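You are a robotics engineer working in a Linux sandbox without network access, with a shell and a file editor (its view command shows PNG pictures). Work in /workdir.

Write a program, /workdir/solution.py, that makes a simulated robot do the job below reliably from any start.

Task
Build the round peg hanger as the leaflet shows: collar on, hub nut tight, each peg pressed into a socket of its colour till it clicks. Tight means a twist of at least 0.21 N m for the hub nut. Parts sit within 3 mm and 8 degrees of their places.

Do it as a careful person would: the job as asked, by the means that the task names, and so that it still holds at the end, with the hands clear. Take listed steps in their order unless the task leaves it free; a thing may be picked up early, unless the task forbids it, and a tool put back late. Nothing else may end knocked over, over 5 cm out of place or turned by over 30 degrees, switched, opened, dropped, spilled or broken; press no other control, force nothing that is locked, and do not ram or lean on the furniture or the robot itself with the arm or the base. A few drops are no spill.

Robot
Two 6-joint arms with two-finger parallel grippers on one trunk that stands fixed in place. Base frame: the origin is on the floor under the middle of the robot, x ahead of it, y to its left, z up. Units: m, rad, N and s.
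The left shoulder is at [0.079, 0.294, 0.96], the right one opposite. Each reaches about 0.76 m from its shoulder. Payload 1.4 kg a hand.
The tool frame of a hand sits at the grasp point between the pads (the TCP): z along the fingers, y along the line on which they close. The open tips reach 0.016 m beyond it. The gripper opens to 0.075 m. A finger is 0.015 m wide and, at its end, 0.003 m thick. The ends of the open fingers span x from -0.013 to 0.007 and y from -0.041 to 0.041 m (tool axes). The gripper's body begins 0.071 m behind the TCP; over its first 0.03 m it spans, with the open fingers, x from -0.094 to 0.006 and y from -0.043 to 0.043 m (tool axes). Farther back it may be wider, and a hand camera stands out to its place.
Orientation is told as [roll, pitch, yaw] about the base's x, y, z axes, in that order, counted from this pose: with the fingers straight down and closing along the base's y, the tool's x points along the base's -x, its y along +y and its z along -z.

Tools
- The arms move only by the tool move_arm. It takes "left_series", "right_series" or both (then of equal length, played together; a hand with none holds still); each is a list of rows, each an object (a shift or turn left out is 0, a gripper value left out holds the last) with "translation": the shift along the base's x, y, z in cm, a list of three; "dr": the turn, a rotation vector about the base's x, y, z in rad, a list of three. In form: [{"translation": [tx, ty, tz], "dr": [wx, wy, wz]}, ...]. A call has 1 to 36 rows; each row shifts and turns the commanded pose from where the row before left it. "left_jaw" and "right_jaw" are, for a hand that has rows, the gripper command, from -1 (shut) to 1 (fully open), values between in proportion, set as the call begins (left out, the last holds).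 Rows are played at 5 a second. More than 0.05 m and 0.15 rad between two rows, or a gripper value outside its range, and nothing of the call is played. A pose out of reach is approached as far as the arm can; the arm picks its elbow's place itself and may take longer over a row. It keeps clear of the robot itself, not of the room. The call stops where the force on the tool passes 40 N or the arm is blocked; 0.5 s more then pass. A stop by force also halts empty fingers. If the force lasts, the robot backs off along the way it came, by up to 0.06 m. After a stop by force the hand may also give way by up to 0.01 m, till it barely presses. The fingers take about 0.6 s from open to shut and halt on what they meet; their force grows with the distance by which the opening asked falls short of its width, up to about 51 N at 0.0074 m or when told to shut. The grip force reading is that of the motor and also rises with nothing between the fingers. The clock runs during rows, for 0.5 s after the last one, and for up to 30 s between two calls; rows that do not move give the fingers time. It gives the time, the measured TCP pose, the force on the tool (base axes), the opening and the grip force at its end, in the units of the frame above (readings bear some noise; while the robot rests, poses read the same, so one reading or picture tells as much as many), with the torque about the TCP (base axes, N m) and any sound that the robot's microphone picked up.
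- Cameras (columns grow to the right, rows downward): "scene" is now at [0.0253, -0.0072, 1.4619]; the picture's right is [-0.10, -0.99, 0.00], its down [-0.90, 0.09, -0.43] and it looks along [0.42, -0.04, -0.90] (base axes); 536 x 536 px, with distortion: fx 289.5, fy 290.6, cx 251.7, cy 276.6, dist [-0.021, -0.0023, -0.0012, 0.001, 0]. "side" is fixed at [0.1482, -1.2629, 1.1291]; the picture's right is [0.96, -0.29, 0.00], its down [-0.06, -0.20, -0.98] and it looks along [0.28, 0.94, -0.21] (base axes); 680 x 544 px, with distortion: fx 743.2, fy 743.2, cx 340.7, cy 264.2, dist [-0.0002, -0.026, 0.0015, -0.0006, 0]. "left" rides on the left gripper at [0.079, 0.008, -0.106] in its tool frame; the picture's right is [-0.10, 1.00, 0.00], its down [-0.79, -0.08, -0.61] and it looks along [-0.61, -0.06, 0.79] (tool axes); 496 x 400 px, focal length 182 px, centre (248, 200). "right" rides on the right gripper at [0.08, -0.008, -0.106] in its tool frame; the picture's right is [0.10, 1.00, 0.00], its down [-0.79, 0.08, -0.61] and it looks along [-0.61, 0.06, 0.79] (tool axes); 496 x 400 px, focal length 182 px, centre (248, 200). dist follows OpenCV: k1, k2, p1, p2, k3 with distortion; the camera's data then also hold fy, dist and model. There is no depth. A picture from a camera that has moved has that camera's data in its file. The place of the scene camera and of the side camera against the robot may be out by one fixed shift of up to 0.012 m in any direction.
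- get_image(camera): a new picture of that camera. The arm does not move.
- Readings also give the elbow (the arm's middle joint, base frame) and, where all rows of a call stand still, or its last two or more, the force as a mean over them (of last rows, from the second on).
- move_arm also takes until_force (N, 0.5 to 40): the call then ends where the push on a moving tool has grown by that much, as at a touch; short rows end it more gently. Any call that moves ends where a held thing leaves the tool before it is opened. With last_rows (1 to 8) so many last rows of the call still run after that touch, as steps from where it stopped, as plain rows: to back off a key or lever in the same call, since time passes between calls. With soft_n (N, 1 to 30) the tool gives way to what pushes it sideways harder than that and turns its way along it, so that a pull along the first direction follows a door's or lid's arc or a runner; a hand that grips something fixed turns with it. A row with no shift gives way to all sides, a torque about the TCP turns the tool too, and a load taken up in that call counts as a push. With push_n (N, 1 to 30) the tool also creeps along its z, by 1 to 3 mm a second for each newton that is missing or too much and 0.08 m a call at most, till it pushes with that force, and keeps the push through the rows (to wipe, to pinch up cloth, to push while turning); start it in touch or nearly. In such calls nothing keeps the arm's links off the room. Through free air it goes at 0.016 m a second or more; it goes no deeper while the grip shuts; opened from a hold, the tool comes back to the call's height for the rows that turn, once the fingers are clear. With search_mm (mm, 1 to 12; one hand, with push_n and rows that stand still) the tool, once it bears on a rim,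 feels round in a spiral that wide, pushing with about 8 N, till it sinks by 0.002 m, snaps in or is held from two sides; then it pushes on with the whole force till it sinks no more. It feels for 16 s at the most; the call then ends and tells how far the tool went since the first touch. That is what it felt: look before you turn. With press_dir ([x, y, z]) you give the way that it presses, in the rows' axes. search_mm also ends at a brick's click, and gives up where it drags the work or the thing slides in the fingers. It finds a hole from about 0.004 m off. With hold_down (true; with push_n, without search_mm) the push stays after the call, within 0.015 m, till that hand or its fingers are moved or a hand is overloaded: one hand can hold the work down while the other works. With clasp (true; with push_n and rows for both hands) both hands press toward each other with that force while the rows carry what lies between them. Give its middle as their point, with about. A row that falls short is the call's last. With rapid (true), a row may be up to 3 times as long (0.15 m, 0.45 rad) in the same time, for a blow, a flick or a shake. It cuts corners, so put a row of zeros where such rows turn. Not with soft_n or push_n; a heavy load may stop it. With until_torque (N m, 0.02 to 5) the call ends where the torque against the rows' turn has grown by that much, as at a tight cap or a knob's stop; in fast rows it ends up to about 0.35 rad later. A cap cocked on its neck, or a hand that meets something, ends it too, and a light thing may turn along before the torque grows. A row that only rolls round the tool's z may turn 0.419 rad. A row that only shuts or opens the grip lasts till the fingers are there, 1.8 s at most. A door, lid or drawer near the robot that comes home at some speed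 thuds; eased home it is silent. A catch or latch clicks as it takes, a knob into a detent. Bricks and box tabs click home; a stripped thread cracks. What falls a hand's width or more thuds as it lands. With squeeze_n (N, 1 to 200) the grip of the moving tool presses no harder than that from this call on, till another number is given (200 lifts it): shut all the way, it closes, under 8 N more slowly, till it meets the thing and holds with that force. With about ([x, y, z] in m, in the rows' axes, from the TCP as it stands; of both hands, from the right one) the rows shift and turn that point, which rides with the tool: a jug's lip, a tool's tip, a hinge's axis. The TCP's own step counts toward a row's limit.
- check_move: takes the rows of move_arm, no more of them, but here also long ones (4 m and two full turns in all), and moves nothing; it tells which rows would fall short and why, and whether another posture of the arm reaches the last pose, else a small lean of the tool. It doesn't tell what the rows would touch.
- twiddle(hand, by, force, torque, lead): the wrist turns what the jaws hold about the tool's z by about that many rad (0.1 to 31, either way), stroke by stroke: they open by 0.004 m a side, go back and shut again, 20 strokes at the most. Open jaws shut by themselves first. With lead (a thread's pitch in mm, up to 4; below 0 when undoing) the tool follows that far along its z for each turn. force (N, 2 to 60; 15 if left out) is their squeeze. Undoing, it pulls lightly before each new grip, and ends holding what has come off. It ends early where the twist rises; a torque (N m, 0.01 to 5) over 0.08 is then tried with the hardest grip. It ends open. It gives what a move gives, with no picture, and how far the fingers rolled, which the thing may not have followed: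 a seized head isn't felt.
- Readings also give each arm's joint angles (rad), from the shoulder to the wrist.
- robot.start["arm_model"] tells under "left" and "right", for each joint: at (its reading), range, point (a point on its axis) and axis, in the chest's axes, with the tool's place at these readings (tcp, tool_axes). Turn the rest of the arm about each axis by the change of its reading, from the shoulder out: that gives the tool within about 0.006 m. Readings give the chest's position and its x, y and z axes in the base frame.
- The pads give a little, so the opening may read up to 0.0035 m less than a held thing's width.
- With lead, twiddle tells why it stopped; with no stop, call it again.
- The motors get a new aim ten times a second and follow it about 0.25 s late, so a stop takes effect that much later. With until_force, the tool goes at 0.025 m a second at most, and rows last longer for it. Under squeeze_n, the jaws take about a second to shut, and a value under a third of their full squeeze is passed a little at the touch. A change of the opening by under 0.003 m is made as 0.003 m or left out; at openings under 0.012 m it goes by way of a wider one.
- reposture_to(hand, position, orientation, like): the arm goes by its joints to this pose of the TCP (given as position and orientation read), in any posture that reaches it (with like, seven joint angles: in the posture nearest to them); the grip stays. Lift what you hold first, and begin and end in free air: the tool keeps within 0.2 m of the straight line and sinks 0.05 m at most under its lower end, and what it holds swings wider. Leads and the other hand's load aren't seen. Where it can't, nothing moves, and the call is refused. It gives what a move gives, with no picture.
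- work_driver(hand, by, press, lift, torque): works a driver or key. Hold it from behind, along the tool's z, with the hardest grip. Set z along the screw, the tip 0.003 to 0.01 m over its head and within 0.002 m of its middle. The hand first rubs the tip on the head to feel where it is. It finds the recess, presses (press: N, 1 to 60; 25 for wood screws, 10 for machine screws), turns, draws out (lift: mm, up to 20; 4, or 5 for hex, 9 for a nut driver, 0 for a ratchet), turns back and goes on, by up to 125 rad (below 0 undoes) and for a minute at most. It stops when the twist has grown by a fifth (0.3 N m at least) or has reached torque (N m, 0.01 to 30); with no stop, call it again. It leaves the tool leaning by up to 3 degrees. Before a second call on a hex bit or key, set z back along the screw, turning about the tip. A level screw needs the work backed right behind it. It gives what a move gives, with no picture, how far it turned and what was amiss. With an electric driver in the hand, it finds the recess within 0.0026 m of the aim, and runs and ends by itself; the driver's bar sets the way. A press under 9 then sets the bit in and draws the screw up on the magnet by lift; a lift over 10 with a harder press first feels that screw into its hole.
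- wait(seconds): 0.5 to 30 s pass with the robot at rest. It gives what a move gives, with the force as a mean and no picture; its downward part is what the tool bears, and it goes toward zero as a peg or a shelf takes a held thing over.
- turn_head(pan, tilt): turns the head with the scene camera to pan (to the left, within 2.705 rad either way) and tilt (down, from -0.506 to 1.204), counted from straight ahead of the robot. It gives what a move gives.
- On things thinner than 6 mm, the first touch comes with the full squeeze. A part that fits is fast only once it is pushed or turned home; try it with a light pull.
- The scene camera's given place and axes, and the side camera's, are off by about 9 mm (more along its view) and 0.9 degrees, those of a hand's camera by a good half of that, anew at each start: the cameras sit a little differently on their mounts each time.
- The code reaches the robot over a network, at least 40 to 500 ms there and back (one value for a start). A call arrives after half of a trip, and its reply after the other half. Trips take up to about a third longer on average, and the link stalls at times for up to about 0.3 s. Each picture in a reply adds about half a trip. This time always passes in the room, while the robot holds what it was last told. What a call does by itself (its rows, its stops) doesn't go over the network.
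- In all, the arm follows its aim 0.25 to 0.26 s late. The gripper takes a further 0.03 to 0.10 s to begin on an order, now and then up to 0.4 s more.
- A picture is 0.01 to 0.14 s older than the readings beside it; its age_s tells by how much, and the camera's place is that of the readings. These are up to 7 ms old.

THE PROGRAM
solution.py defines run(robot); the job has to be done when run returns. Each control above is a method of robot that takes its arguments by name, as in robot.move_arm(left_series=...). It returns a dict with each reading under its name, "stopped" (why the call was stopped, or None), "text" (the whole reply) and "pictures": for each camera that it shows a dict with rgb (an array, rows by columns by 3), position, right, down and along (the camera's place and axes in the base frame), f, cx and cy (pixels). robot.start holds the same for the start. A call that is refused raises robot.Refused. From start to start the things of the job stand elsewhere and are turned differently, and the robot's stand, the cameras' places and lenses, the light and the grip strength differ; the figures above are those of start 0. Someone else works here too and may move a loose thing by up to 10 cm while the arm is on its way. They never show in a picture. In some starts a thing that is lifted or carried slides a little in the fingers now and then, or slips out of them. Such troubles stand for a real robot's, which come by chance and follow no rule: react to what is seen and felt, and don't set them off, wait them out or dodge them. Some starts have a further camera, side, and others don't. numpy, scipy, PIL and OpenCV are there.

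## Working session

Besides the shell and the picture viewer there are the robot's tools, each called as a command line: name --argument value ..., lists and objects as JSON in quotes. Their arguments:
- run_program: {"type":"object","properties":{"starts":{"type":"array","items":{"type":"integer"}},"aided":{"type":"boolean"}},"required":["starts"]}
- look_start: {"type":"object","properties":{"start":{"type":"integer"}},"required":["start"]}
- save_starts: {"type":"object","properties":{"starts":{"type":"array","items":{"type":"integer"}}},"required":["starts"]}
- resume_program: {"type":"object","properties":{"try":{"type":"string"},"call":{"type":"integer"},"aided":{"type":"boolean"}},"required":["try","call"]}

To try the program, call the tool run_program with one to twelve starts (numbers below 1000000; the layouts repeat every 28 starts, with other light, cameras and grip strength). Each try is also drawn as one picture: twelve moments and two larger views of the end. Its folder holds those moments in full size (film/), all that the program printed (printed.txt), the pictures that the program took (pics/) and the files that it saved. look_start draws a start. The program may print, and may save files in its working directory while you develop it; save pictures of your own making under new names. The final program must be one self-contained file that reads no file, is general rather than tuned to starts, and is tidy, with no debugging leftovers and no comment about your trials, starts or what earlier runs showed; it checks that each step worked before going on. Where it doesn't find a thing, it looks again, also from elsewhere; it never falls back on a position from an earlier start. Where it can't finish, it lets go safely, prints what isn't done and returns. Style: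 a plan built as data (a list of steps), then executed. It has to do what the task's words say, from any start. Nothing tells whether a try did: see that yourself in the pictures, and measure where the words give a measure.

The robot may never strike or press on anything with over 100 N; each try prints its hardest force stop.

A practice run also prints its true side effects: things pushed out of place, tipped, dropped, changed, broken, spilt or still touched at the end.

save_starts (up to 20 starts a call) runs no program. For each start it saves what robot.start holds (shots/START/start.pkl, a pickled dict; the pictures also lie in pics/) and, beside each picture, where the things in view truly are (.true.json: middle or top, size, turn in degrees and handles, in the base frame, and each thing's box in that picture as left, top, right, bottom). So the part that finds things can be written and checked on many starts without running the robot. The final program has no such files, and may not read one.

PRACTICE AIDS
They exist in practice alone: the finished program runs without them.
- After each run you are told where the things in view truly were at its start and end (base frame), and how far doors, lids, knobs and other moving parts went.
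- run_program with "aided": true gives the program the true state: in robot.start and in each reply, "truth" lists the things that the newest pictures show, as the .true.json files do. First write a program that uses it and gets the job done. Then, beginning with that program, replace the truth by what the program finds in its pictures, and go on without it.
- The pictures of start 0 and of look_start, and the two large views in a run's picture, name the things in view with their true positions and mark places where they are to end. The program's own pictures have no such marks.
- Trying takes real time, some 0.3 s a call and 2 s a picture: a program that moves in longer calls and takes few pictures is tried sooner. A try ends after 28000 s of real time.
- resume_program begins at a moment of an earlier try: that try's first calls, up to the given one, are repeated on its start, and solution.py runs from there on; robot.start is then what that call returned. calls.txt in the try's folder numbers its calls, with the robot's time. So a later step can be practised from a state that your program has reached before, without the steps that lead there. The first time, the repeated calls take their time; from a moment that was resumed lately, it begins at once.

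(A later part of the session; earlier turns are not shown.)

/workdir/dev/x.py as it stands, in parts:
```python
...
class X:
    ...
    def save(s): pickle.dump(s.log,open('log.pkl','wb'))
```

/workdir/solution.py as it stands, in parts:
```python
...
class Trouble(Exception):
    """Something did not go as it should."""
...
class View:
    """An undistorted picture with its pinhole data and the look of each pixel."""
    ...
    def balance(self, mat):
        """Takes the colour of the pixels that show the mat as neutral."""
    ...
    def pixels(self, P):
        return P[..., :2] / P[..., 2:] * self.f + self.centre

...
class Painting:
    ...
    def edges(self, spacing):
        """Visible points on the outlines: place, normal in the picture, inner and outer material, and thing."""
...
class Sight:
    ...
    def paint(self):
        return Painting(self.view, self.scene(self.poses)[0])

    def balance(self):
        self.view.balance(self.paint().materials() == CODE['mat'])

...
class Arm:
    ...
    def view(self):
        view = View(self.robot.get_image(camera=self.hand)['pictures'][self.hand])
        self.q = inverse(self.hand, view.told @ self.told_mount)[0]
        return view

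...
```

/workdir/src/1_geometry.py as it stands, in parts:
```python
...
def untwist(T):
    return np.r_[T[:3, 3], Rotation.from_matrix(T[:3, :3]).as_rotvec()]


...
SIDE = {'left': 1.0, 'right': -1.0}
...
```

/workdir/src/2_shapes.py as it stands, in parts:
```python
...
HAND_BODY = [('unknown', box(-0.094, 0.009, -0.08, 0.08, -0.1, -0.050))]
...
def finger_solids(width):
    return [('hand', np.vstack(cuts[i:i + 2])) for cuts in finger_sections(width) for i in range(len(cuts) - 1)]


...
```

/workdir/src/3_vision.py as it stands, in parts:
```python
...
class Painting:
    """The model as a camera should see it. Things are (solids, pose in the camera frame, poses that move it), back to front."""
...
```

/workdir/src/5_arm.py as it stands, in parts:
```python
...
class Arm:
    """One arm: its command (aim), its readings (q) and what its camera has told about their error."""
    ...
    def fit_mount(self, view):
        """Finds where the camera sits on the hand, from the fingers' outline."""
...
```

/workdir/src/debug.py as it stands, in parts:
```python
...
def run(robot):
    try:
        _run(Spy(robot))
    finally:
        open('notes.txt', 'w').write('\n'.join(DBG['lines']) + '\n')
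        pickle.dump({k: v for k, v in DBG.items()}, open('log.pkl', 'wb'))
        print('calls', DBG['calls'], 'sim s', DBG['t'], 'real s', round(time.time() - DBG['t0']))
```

```bash
cd /workdir && cat src/debug.py dev/x1.py dev/head.py mont.py; ls; ls runs; cat build.sh 2>/dev/null
```

```text
import pickle, copy, time, sys
np.set_printoptions(precision=1, suppress=True, linewidth=250)
DBG = dict(calls=0, t=0.0, pics=0, sights=[], moves=[], lines=[], t0=time.time())


def note(*a):
    DBG['lines'].append('%3d %5.0f ' % (DBG['calls'], DBG['t']) + ' '.join(str(x) for x in a))


def keep(sight):
    view, sight.view = sight.view, None
    DBG['sights'].append((DBG['calls'], view.number, pickle.dumps(sight)))
    sight.view = view


def _state(self):
    return {k: v for k, v in self.__dict__.items() if k not in ('robot', 'reply', 'sights')}


Arm.__getstate__ = _state
Job.__getstate__ = _state
_view_init = View.__init__


def _init(self, picture):
    _view_init(self, picture)
    self.number = picture.get('number')


View.__init__ = _init
DBG['pictures'] = {}


class Spy:
    def __init__(self, robot):
        self._r, self.start, self.Refused = robot, robot.start, robot.Refused

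    def __getattr__(self, name):
        def call(**k):
            DBG['calls'] += 1
            r = getattr(self._r, name)(**k)
            DBG['t'] = r.get('t', DBG['t'])
            for p in (r.get('pictures') or {}).values():
                p['number'] = DBG['calls']
                DBG['pictures'][DBG['calls']] = {**{a: b for a, b in p.items() if a != 'rgb'}, 'png': cv2.imencode('.png', np.ascontiguousarray(p['rgb']))[1]}
            if 'truth' in r:
                DBG.setdefault('truth', {})[DBG['calls']] = r['truth']
            extra = {a: b for a, b in r.items() if a not in self.start and 'mean force' not in a and 'allow a turn' not in a and a not in ('truth',)}
            if extra and name != 'check_move':
                note('reply', name, extra)
            return r
        return call


_play = Arm.play


def _logged(self, aims, opening=None):
    q0, a0 = self.q.copy(), self.aim.copy()
    try:
        _play(self, aims, opening)
    finally:
        DBG['moves'].append(dict(call=DBG['calls'], hand=self.hand, q0=q0, a0=a0, aims=np.array(aims), q=self.q.copy(), width=self.width, who=sys._getframe(1).f_code.co_name,
                                 force=self.reply[self.hand + '_wrist_force'], torque=self.reply[self.hand + '_ft_torque'], t=self.reply['t']))


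Arm.play = _logged
_run = run


def run(robot):
    try:
        _run(Spy(robot))
    finally:
        open('notes.txt', 'w').write('\n'.join(DBG['lines']) + '\n')
        pickle.dump({k: v for k, v in DBG.items()}, open('log.pkl', 'wb'))
        print('calls', DBG['calls'], 'sim s', DBG['t'], 'real s', round(time.time() - DBG['t0']))
def run(robot):
    job = Job(robot)
    job.survey()
    for kind in ('collar', 'nut'):
        spots = likely_spots(job.sights, kind)
        note(kind, likely_spots.scores[:4] * 1000, spots[:4, :2].ravel() * 1000)
        for d in (0.11, 0.07):
            try:
                arm, T = job.vantage(spots[0], d, job.arms)
                job.fly(arm, T); job.look(arm)
            except Trouble as t:
                note('trouble', t)
    job.look_from_above()
import pickle,json,time,glob,sys
from PIL import Image
np.set_printoptions(precision=2,suppress=True,linewidth=220)
C=json.load(open('dev/centres.json'))
def truth(s):
    T={}
    for f in glob.glob(f'shots/{s}/pics/*.true.json'):
        d=json.load(open(f))
        for t in (d if isinstance(d,list) else d.get('things',d)):
            if 'hub' in t['name']: T[t['name'][4:]]=np.array(t['centre'])
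    return T
COL=[dict(r='red',b='blue',w='white',y='yellow')[c] for c in 'yyyrrrybbbrbwwwwww']
def centre(s): return np.array([C[str(s%28)][0]-.005,C[str(s%28)][1],.748])
import sys
from PIL import Image, ImageDraw
# usage: mont.py out cols scale [crop l,t,r,b] files
out=sys.argv[1];cols=int(sys.argv[2]);sc=float(sys.argv[3]);fs=sys.argv[4:]
crop=None
if fs[0].count(',')==3: crop=tuple(map(int,fs[0].split(',')));fs=fs[1:]
ims=[]
for f in fs:
    im=Image.open(f).convert('RGB')
    if crop: im=im.crop(crop)
    im=im.resize((int(im.width*sc),int(im.height*sc)),Image.LANCZOS)
    ImageDraw.Draw(im).text((3,3),f.split('/')[-1],fill=(255,0,255)); ims.append(im)
w=max(i.width for i in ims);h=max(i.height for i in ims)
W=Image.new('RGB',(w*cols,h*((len(ims)+cols-1)//cols)))
for k,im in enumerate(ims): W.paste(im,(k%cols*w,k//cols*h))
W.save(out)
dev
mont.py
pics
runs
shots
solution.py
src
start0
v
003_start21
004_start3
005_start14
006_start42
007_start35
008_start3
009_start1
010_start11
011_start16
011_start18
012_start18
013_start18
014_start28
014_start31
014_start32
014_start33
014_start37
014_start46
014_start48
014_start49
014_start52
014_start53
014_start63
014_start70
```

```bash
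cd /workdir && cat > dev/sol.py <<'E'
import sys, types, pickle
_m = sys.modules['sol'] = types.ModuleType('sol')
for _n, _c in list(globals().items()):
    if isinstance(_c, type) and _c.__module__ == Trouble.__module__ and _c is not Trouble:
        setattr(_m, _n, _c)
for _c in list(vars(_m).values()):
    if isinstance(_c, type):
        _c.__module__ = 'sol'
E
cat > build.sh <<'E'
#!/bin/bash
# build.sh [extra files]: dev build;  build.sh final: the tidy file
cd /workdir
if [ "$1" = final ]; then cat src/[1-9]_*.py | grep -v '# DEV$' > solution.py
else cat src/[1-9]_*.py "$@" dev/sol.py src/debug.py > solution.py; fi
python3 -m py_compile solution.py && wc -l solution.py
E
chmod +x build.sh; cat > off.sh <<'E'
#!/bin/bash
# off.sh test.py [args]: run a test offline with the sources
cd /workdir; f=$1; shift
cat src/[1-9]_*.py dev/sol.py dev/head.py $f > v/_off_$$.py; python3 v/_off_$$.py "$@"; rm v/_off_$$.py
E
chmod +x off.sh
cat >> dev/head.py <<'E'
def note(*a): print(*a)
def keep(s): pass
def load(run):
    D=pickle.load(open(glob.glob(f'runs/{run}*/log.pkl')[0] if not run.endswith('.pkl') else run,'rb')); return D
def picture(D,n):
    p=dict(D['pictures'][n]); p['rgb']=cv2.imdecode(p['png'],1); return p
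def sights(D):
    out=[]
    for call,n,s in D['sights']:
        s=pickle.loads(s); s.number=n
        if n in D['pictures']:
            s.view=View(picture(D,n)); s.balance()
            out.append(s)
    return out
def draw(s,scale=2,crop=None,edges=True):
    im=cv2.resize(np.clip(s.view.rgb,0,255).astype(np.uint8),None,fx=scale,fy=scale,interpolation=cv2.INTER_CUBIC)
    if edges:
        P,n,i,o,ow=s.paint().edges(2.5)
        for u,v in (s.view.pixels(P)+.5)*scale-.5: im[int(round(v)),int(round(u))]=(255,0,255)
    if crop is not None:
        l,t,r,b=[int(c*scale) for c in crop]; im=im[max(t,0):b,max(l,0):r]
    return im
def sheet(ims,out,cols):
    h=max(i.shape[0] for i in ims); w=max(i.shape[1] for i in ims)
    W=np.zeros((h*((len(ims)+cols-1)//cols),w*cols,3),np.uint8)
    for k,im in enumerate(ims): W[k//cols*h:k//cols*h+im.shape[0],k%cols*w:k%cols*w+im.shape[1]]=im
    Image.fromarray(W).save(out)
E
./build.sh dev/x1.py
```

```text
1154 solution.py
```

run_program --starts '[31]' --aided true

```text
start 31: the program ran to its end; ended at 49 s after 27 calls; force stops 0; side effects: none; picture: runs/015_start31/film.png
truly, at the start (base frame, m): hub collar middle [0.537, 0.184, 0.756], turned -132.0 degrees; hub nut middle [0.422, -0.387, 0.752], turned -33.0 degrees; hanger peg middle [0.315, 0.222, 0.785], turned -90.0 degrees; hanger peg middle [0.315, -0.277, 0.785], turned -90.0 degrees; hanger peg middle [0.395, 0.332, 0.785], turned -90.0 degrees; hanger peg middle [0.315, 0.277, 0.785], turned -90.0 degrees; hanger peg middle [0.315, -0.332, 0.785], turned -90.0 degrees; hanger peg middle [0.395, 0.222, 0.785], turned -90.0 degrees; hanger peg middle [0.315, 0.332, 0.785], turned -90.0 degrees; hanger peg middle [0.315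, -0.222, 0.785], turned -90.0 degrees; hanger peg middle [0.395, -0.277, 0.785], turned -90.0 degrees; hanger peg middle [0.395, 0.277, 0.785], turned -90.0 degrees; hanger peg middle [0.395, -0.332, 0.785], turned -90.0 degrees; hanger peg middle [0.395, -0.222, 0.785], turned -90.0 degrees; large hanger peg middle [0.475, 0.222, 0.792], turned -90.0 degrees; large hanger peg middle [0.475, 0.277, 0.792], turned -90.0 degrees
truly, at the end (base frame, m): hub collar middle [0.537, 0.184, 0.756], turned -132.0 degrees; hub nut middle [0.422, -0.387, 0.752], turned -33.0 degrees; hanger peg middle [0.315, 0.222, 0.785], turned -90.0 degrees; hanger peg middle [0.315, -0.277, 0.785], turned -90.0 degrees; hanger peg middle [0.395, 0.332, 0.785], turned -90.0 degrees; hanger peg middle [0.315, 0.277, 0.785], turned -90.0 degrees; hanger peg middle [0.315, -0.332, 0.785], turned -90.0 degrees; hanger peg middle [0.395, 0.222, 0.785], turned -90.0 degrees; hanger peg middle [0.315, 0.332, 0.785], turned -90.0 degrees; hanger peg middle [0.315, -0.222, 0.785], turned -90.0 degrees; hanger peg middle [0.395, -0.277, 0.785], turned -90.0 degrees; hanger peg middle [0.395, 0.277, 0.785], turned -90.0 degrees; hanger peg middle [0.395, -0.332, 0.785], turned -90.0 degrees; hanger peg middle [0.395, -0.222, 0.785], turned -90.0 degrees; large hanger peg middle [0.475, 0.222, 0.792], turned -90.0 degrees; large hanger peg middle [0.475, 0.277, 0.792], turned -90.0 degrees
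calls 27 sim s 48.9 real s 45
```

```bash
cd /workdir && cat runs/015_start31/notes.txt | cut -c1-260; cat > v/t.py <<'E'
D=load(sys.argv[1]); S=sights(D)
sheet([draw(s,1.3) for s in S],'v/a.png',3)
E
./off.sh v/t.py 015
```

```text
  4     4 reply get_image {'taken': ''}
  4     4 bench [389.5   4.3 756.7   0.    0.   -1.4] cnyyyrrrybbbrbwwwwww
  6     8 reply get_image {'taken': ''}
  8    11 reply get_image {'taken': ''}
  8    11 mounts (array([-1.9,  0.3,  9. ]), np.float64(0.93)) (array([2. , 0.6, 2.2]), np.float64(0.9)) (array([-1.8,  0.3,  8.8]), np.float64(0.9))
  9    11 reply get_image {'taken': ''}
  9    11 look 0 [545 219] [673 325] moved [0.3 9.  9.4] wheel [ 0.3 -0.   1. ]
  9    11 error [8.1 4.5 7.7] [ 36.3   9.3 -23.2]
 12    18 reply get_image {'taken': ''}
 14    20 reply get_image {'taken': ''}
 14    20 mounts (array([ 9.4, -9.9, -8.1]), np.float64(0.93)) (array([ 11.4,  -9.6, -11.6]), np.float64(0.82)) (array([ 9.4, -9.9, -7.9]), np.float64(0.9))
 15    20 reply get_image {'taken': ''}
 15    20 look 0 [581 294] [745 384] moved [0.  2.  8.8] wheel [ 0.3 -0.3  0.2]
 15    20 error [4.9 2.7 7.8] [20.4  6.8 11. ]
 15    20 collar [148.   61.   56.2  48.8] [ 144.  184.  -92.  304.  -92.  248.  -92. -252.]
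 18    29 reply get_image {'taken': ''}
 18    29 look 0 [553 551] [636 671] moved [-1.5 -0.5  0.8] wheel [ 0.2 -0.4 -0.5]
 20    32 reply get_image {'taken': ''}
 20    32 look 0 [389 468] [426 557] moved [ 0.2 -0.4 -0.2] wheel [ 0.2 -0.3  0.3]
 20    32 nut [164.8  17.2] [  28. -384.   44.  304.]
 23    41 reply get_image {'taken': ''}
 23    41 look 0 [528 217] [718 283] moved [-1.8  0.1  0.1] wheel [-0.2 -0.1  2.2]
 25    44 reply get_image {'taken': ''}
 25    44 look 0 [447  85] [565 129] moved [ 0.4  1.2 -0.5] wheel [ 0.2  0.4 -0.8]
 27    49 reply get_image {'taken': ''}
 27    49 head [547 230] [704 331] wheel [ 2.9  0.1 -0.5]
```

View /workdir/v/a.png

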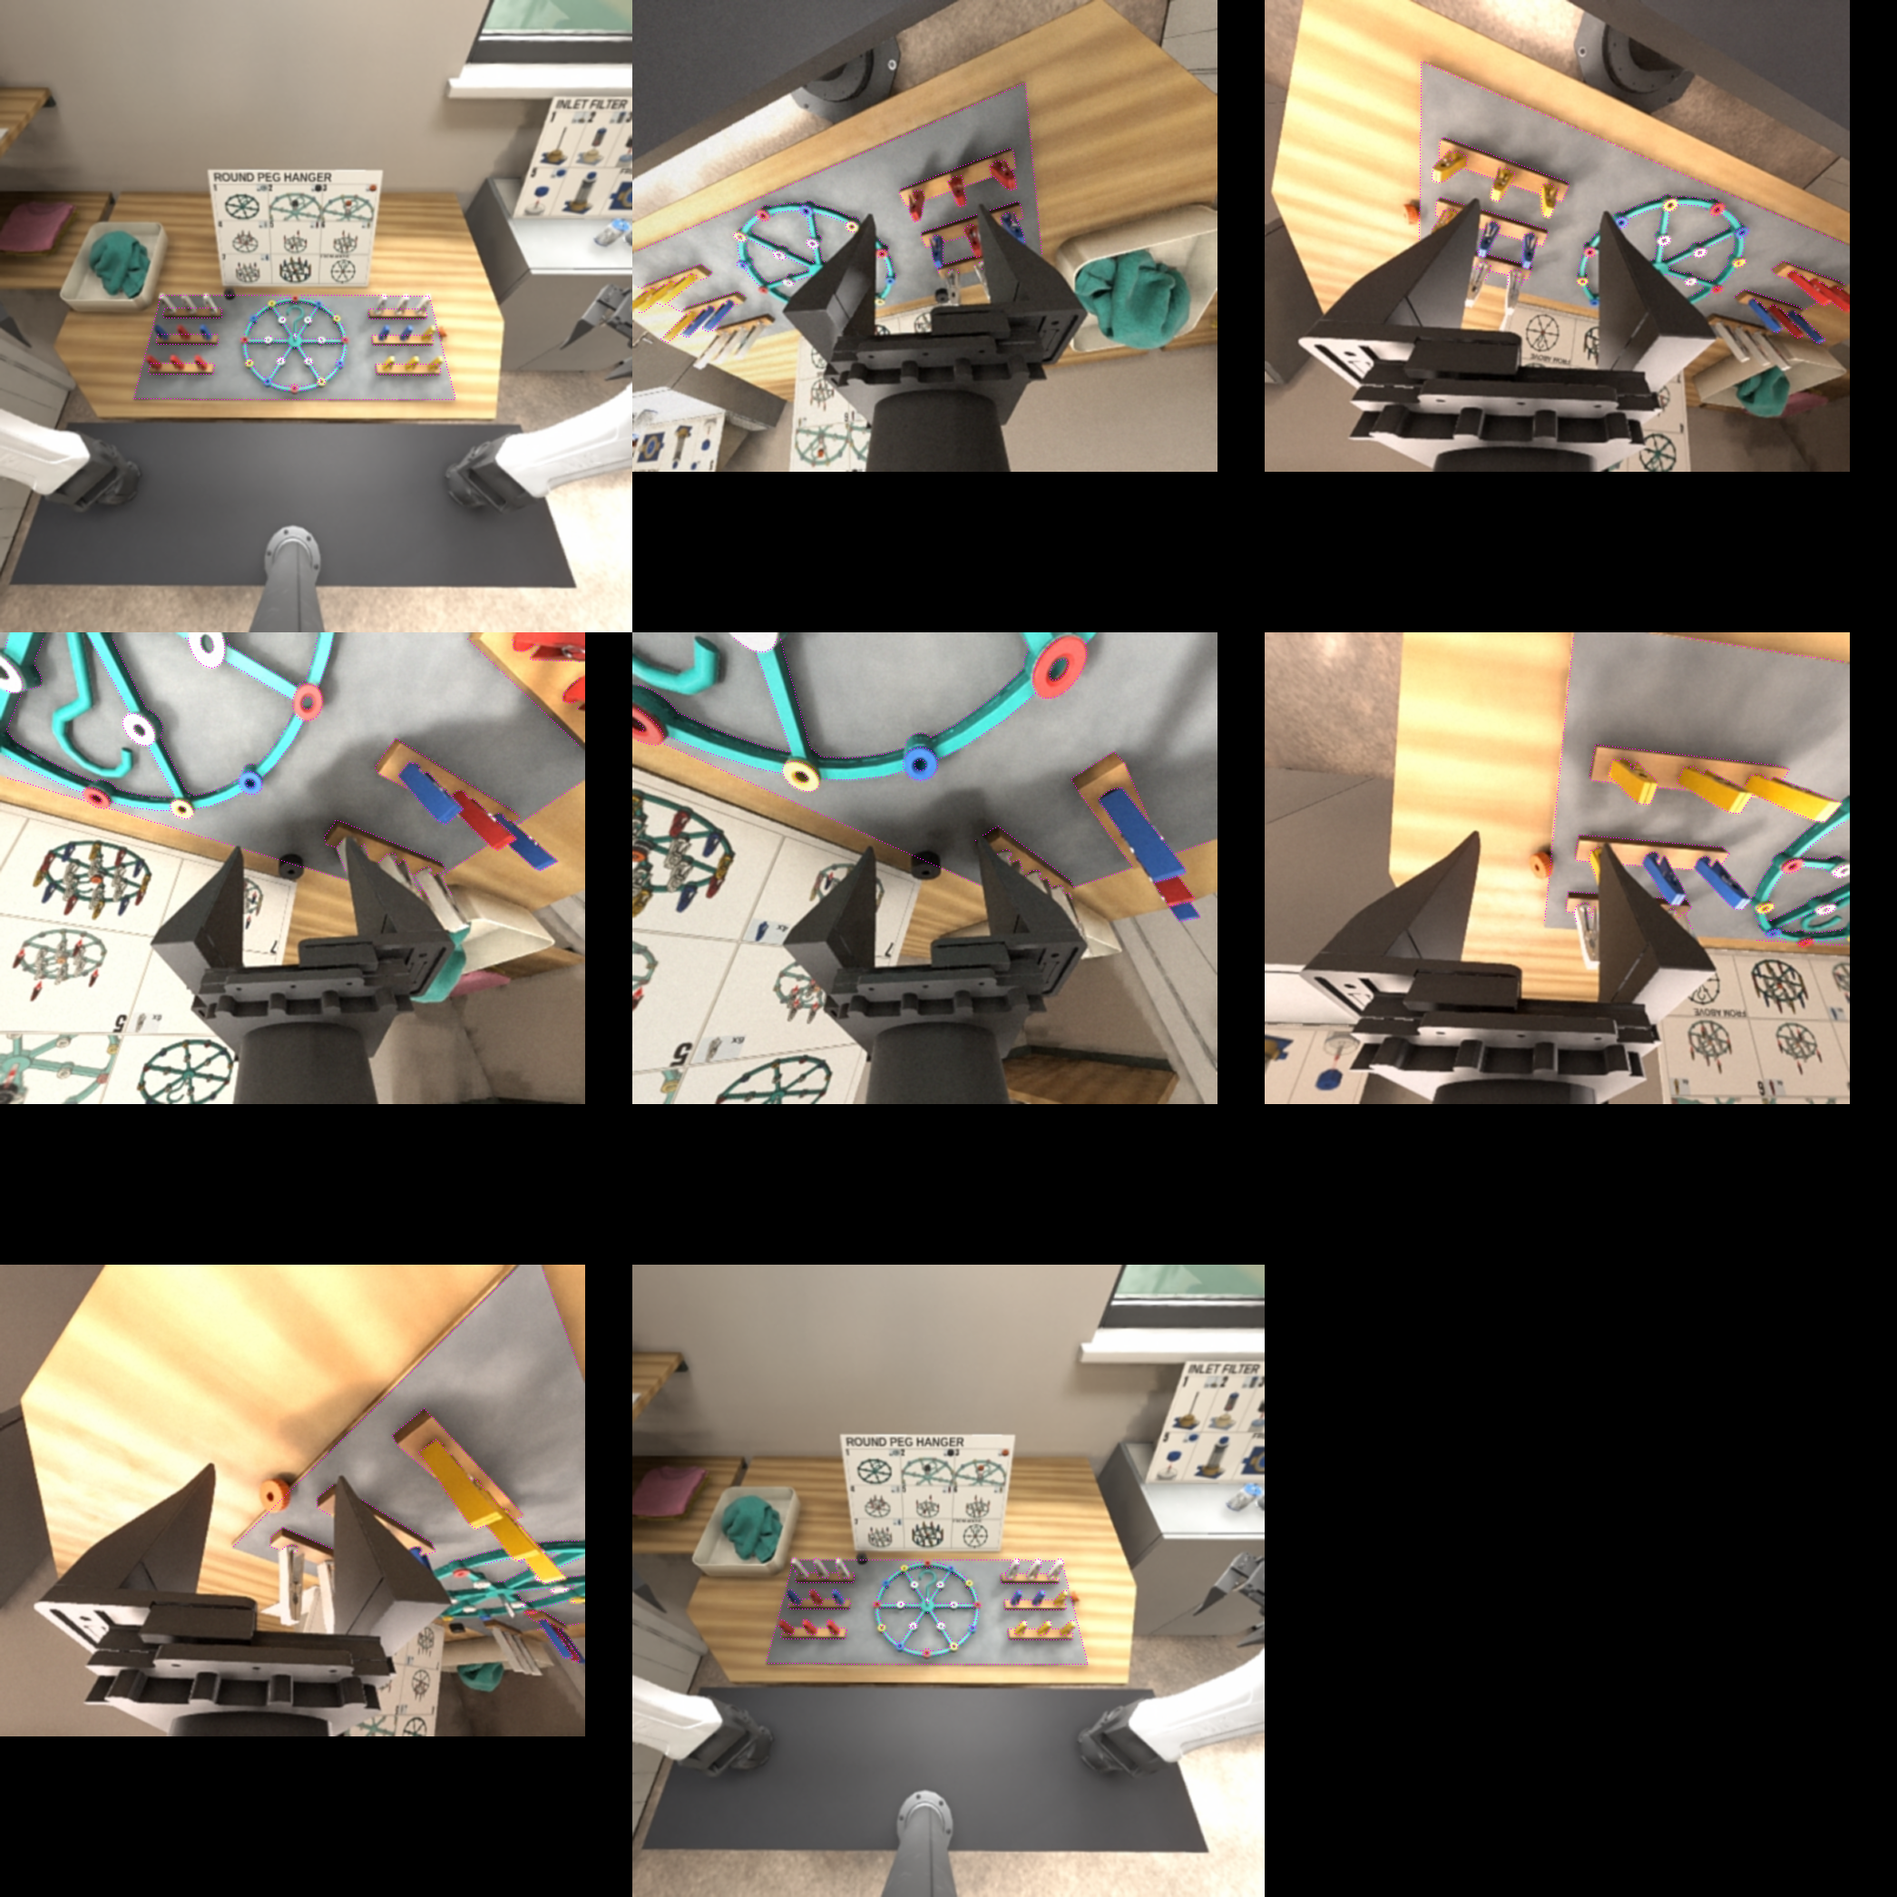

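```bash
cd /workdir && cat > v/t.py <<'E'
D=load(sys.argv[1]); S=sights(D)
for m in D['moves']: print(m['call'],m['hand'],round(m['width']*1000,1),end='; ')
ims=[]
for s,n,c in ((S[1],6,5),(S[2],12,11)):
    a=s.arm
    for k,w in ((n,[m['width'] for m in D['moves'] if m['call']==c][0]),(s.number,a.width)):
        v=View(picture(D,k))
        p=Painting(v,[(finger_solids(w),a.mount,[0]),(HAND_BODY,a.mount,[])])
        P,nn,i,o,ow=p.edges(2.5)
        im=cv2.resize(np.clip(v.rgb*1.6,0,255).astype(np.uint8),None,fx=3,fy=3,interpolation=cv2.INTER_CUBIC)
        for u,vv in (v.pixels(P)+.5)*3-.5: im[int(round(vv)),int(round(u))]=(255,0,255)
        ims.append(im[450:950,300:1200])
sheet(ims,'v/a.png',2)
E
./off.sh v/t.py 015
```

```text
5 left 29.9; 7 left 74.8; 10 left 74.8; 11 right 30.4; 13 right 74.5; 16 right 74.5; 17 left 74.8; 19 left 74.8; 21 left 74.8; 22 right 74.5; 24 right 74.5; 26 right 74.5; 
```

View /workdir/v/a.png

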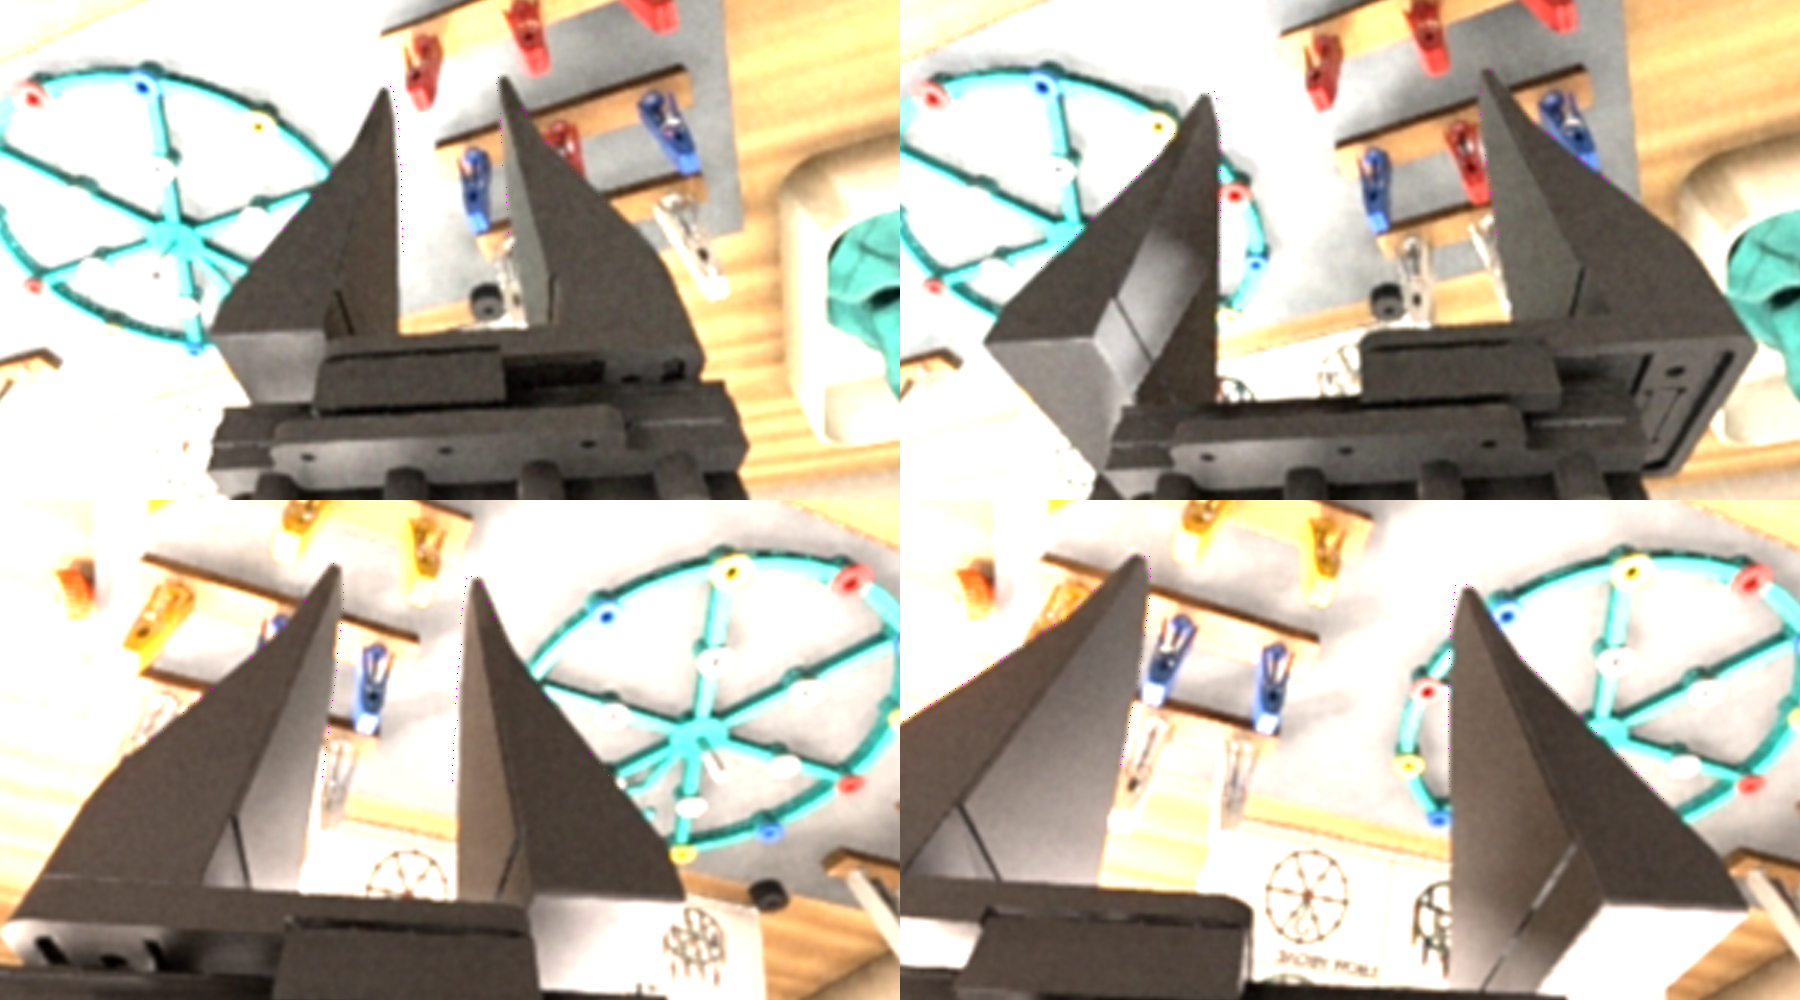

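```bash
cd /workdir && cat > v/t.py <<'E'
class R: pass
out=[]
for s in range(28):
    r=R(); r.start=pickle.load(open(f'shots/{s}/start.pkl','rb'))
    for h in SIDE:
        a=Arm(r,h); m,sup=a.fit_mount(View(r.start['pictures'][h]))
        out.append(np.r_[untwist(inv(a.told_mount)@m)*1000,sup])
out=np.array(out); print(out.mean(0),out.std(0),out[:,6].min()); d=np.array([-.6,0,.8]); print((out[:,:3]@d).mean(),(out[:,:3]@d).std())
print(np.sort(out[:,6])[:8]); print(np.abs(out).max(0))
E
./off.sh v/t.py; sed -n 1,60p dev/fithand.py | head -70
```

```text
[ 0.84  0.23 -0.1  -0.09 -0.04  0.05  0.88] [4.55 3.67 4.99 1.   0.2  0.53 0.07] 0.6521739130434783
-0.587001879903829 5.898354106554816
[0.65 0.73 0.73 0.74 0.75 0.76 0.77 0.79]
[14.42 10.75 15.42  2.05  0.52  0.97  0.97]
import json
ZS=[0.0155,0.012,0.002,-0.012,-0.026,-0.040,-0.054]
FP={}
for i,(o,bk) in enumerate(zip([1.0,2,3.5,6,11,17,23],[3.5,-4,-12,-20,-28,-41,-55])):
    FP[f'o{i}']=o/1000;FP[f'b{i}']=bk/1000
FP.update(f0=0.0055,f1=0.007,splay=0.0,gap=0.0)
def hs(p,w):
    out=[]
    for s in (1,-1):
        sec=[np.array([[x,s*(w/2+y),z] for x,y in ((p.get(f'f{i}',0.007),p[f'o{i}']),(p.get(f'f{i}',0.007),p['gap']+p['splay']*(0.016-z)/0.05),(p[f'b{i}'],p['gap']+p['splay']*(0.016-z)/0.05))]) for i,z in enumerate(ZS)]
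        out+=[('hand',np.vstack(sec[i:i+2])) for i in range(len(ZS)-1)]
    return out
COVER=[('unknown',box(-0.094,0.008,-0.075,0.075,-0.1,-0.050))]
src=open('dev/vis.py').read(); s=src[src.index('def edge_samples'):src.index('def profiles')]
s=s.replace('def edge_samples','def edge_samples2').replace("P, uv, n, index = P[keep], uv[keep], n[keep], index[e][keep]","P, uv, n, index, e = P[keep], uv[keep], n[keep], index[e][keep], e[keep]").replace("material[index][keep], material[outer][keep]","material[index][keep], material[outer][keep], A[e][keep], B[e][keep]")
exec(s)
from scipy.spatial import cKDTree
G=[]  # groups sharing one camera mount
for i in range(28):
    d=pickle.load(open(f'shots/{i}/start.pkl','rb'))
    for h in SIDE:
        v=View(d['pictures'][h]); G.append([h,inv(v.told)@read_pose(d,h),[(v,d[h+'_width'])]])
L=pickle.load(open('runs/006_start42/log.pkl','rb'))
e=[e for e in L if e[0]=='pic' and e[2]=='left']; v=View(e[0][3])
G.append(['left',inv(v.told)@read_pose(e[0][4],'left'),[(View(x[3]),x[4]['left_width']) for x in e[:4]+e[-2:]*3]])
for h in SIDE:
    A=np.array([untwist(inv(g[1])) for g in G if g[0]==h]); print(h,A.mean(0).round(5),A.std(0).round(5))
for g in G: g.append(g[1].copy())
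p=dict(FP); names=[k for k in p if k not in('f0','b0','f1')]
sig=np.array([.0035]*3+[.006]*3)
for it,reach in enumerate((4,4,3,3,3,3,2,2,3,2,2,2,2,2)):
    if it in (0,4,8):
        for g in G:
            v,w=g[2][0]; r=np.arange(-12,12.1,1.5)/1000; g[3]=g[1]@twist(np.r_[coarse_shift(v,[(hs(p,w),g[1]),(COVER,g[1])],[0],g[1],grid(r,r,r)),0,0,0])
    N=len(names); Hs=np.eye(N)/0.002**2; bs=np.array([(FP[k]-p[k]) for k in names])/0.002**2; sup=[]
    for g in G:
        h,H0,views,H=g[:4]
        Hcc=np.zeros((6,6));Hcp=np.zeros((6,N));bc=np.zeros(6);Hpp=np.zeros((N,N));bp=np.zeros(N)
        for v,w in views:
            fl=lambda q:np.vstack([x[1] for x in hs(q,w)]); X0=fl(p); dX=np.array([(fl({**p,k:p[k]+1e-5})-X0)/1e-5 for k in names]); tree=cKDTree(X0)
            P,n,a,b,A,B=edge_samples2(v,[(hs(p,w),H),(COVER,H)],[0],2.0)
            off,clear=find_edges(v,v.pixels(P),n,a,b,reach); J=edge_jacobian(v,P,n,H); Ti=inv(H)
            ia=tree.query(apply(Ti,A))[1]; ib=tree.query(apply(Ti,B))[1]
            t=(np.linalg.norm(P-A,axis=1)/np.linalg.norm(B-A,axis=1))[None,:,None]
            Jp=np.einsum('knc,nc->nk',dX[:,ia]*(1-t)+dX[:,ib]*t,J[:,:3]); wt=clear/(1+(off/(0.5*reach))**2)**2
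            Hcc+=J.T@(J*wt[:,None]);Hcp+=J.T@(Jp*wt[:,None]);bc+=J.T@(wt*off);Hpp+=Jp.T@(Jp*wt[:,None]);bp+=Jp.T@(wt*off); sup.append(np.mean(np.abs(off)<0.7))
        # prior in camera frame
        c=inv(H)[:3,3]; M=np.eye(6); M[:3,3:]=-np.array([[0,-c[2],c[1]],[c[2],0,-c[0]],[-c[1],c[0],0]]); K=M.T@np.diag(1/sig**2)@M*4
        Hcc+=K; bc-=K@untwist(inv(H0)@H); Hi=np.linalg.inv(Hcc)
        Hs+=Hpp-Hcp.T@Hi@Hcp; bs+=bp-Hcp.T@Hi@bc; g[4:]=[Hi,bc,Hcp]
    dx=np.linalg.solve(Hs,bs)
    for k,d in zip(names,dx): p[k]+=d
    for g in G: g[3]=g[3]@twist(g[4]@(g[5]-g[6]@dx))
print(np.round(sup,2)); print({k:round(float(v)*1000,1) for k,v in p.items()})
for h in SIDE:
    A=np.array([np.r_[inv(g[3])[:3,3]-inv(g[1])[:3,3],untwist(inv(g[1])@g[3])[3:]] for g in G if g[0]==h])*1000; print(h,A.mean(0),A.std(0))
ims=[]
for g,k in ((G[0],0),(G[7],0),(G[20],0),(G[-1],-1)):
    v,w=g[2][k]; ims.append(draw(v,[(hs(p,w),g[3]),(COVER,g[3])],[0],3)[480:880,330:1230])
Image.fromarray(np.vstack([np.hstack(ims[:2]),np.hstack(ims[2:])])).save('v/a.png')
```

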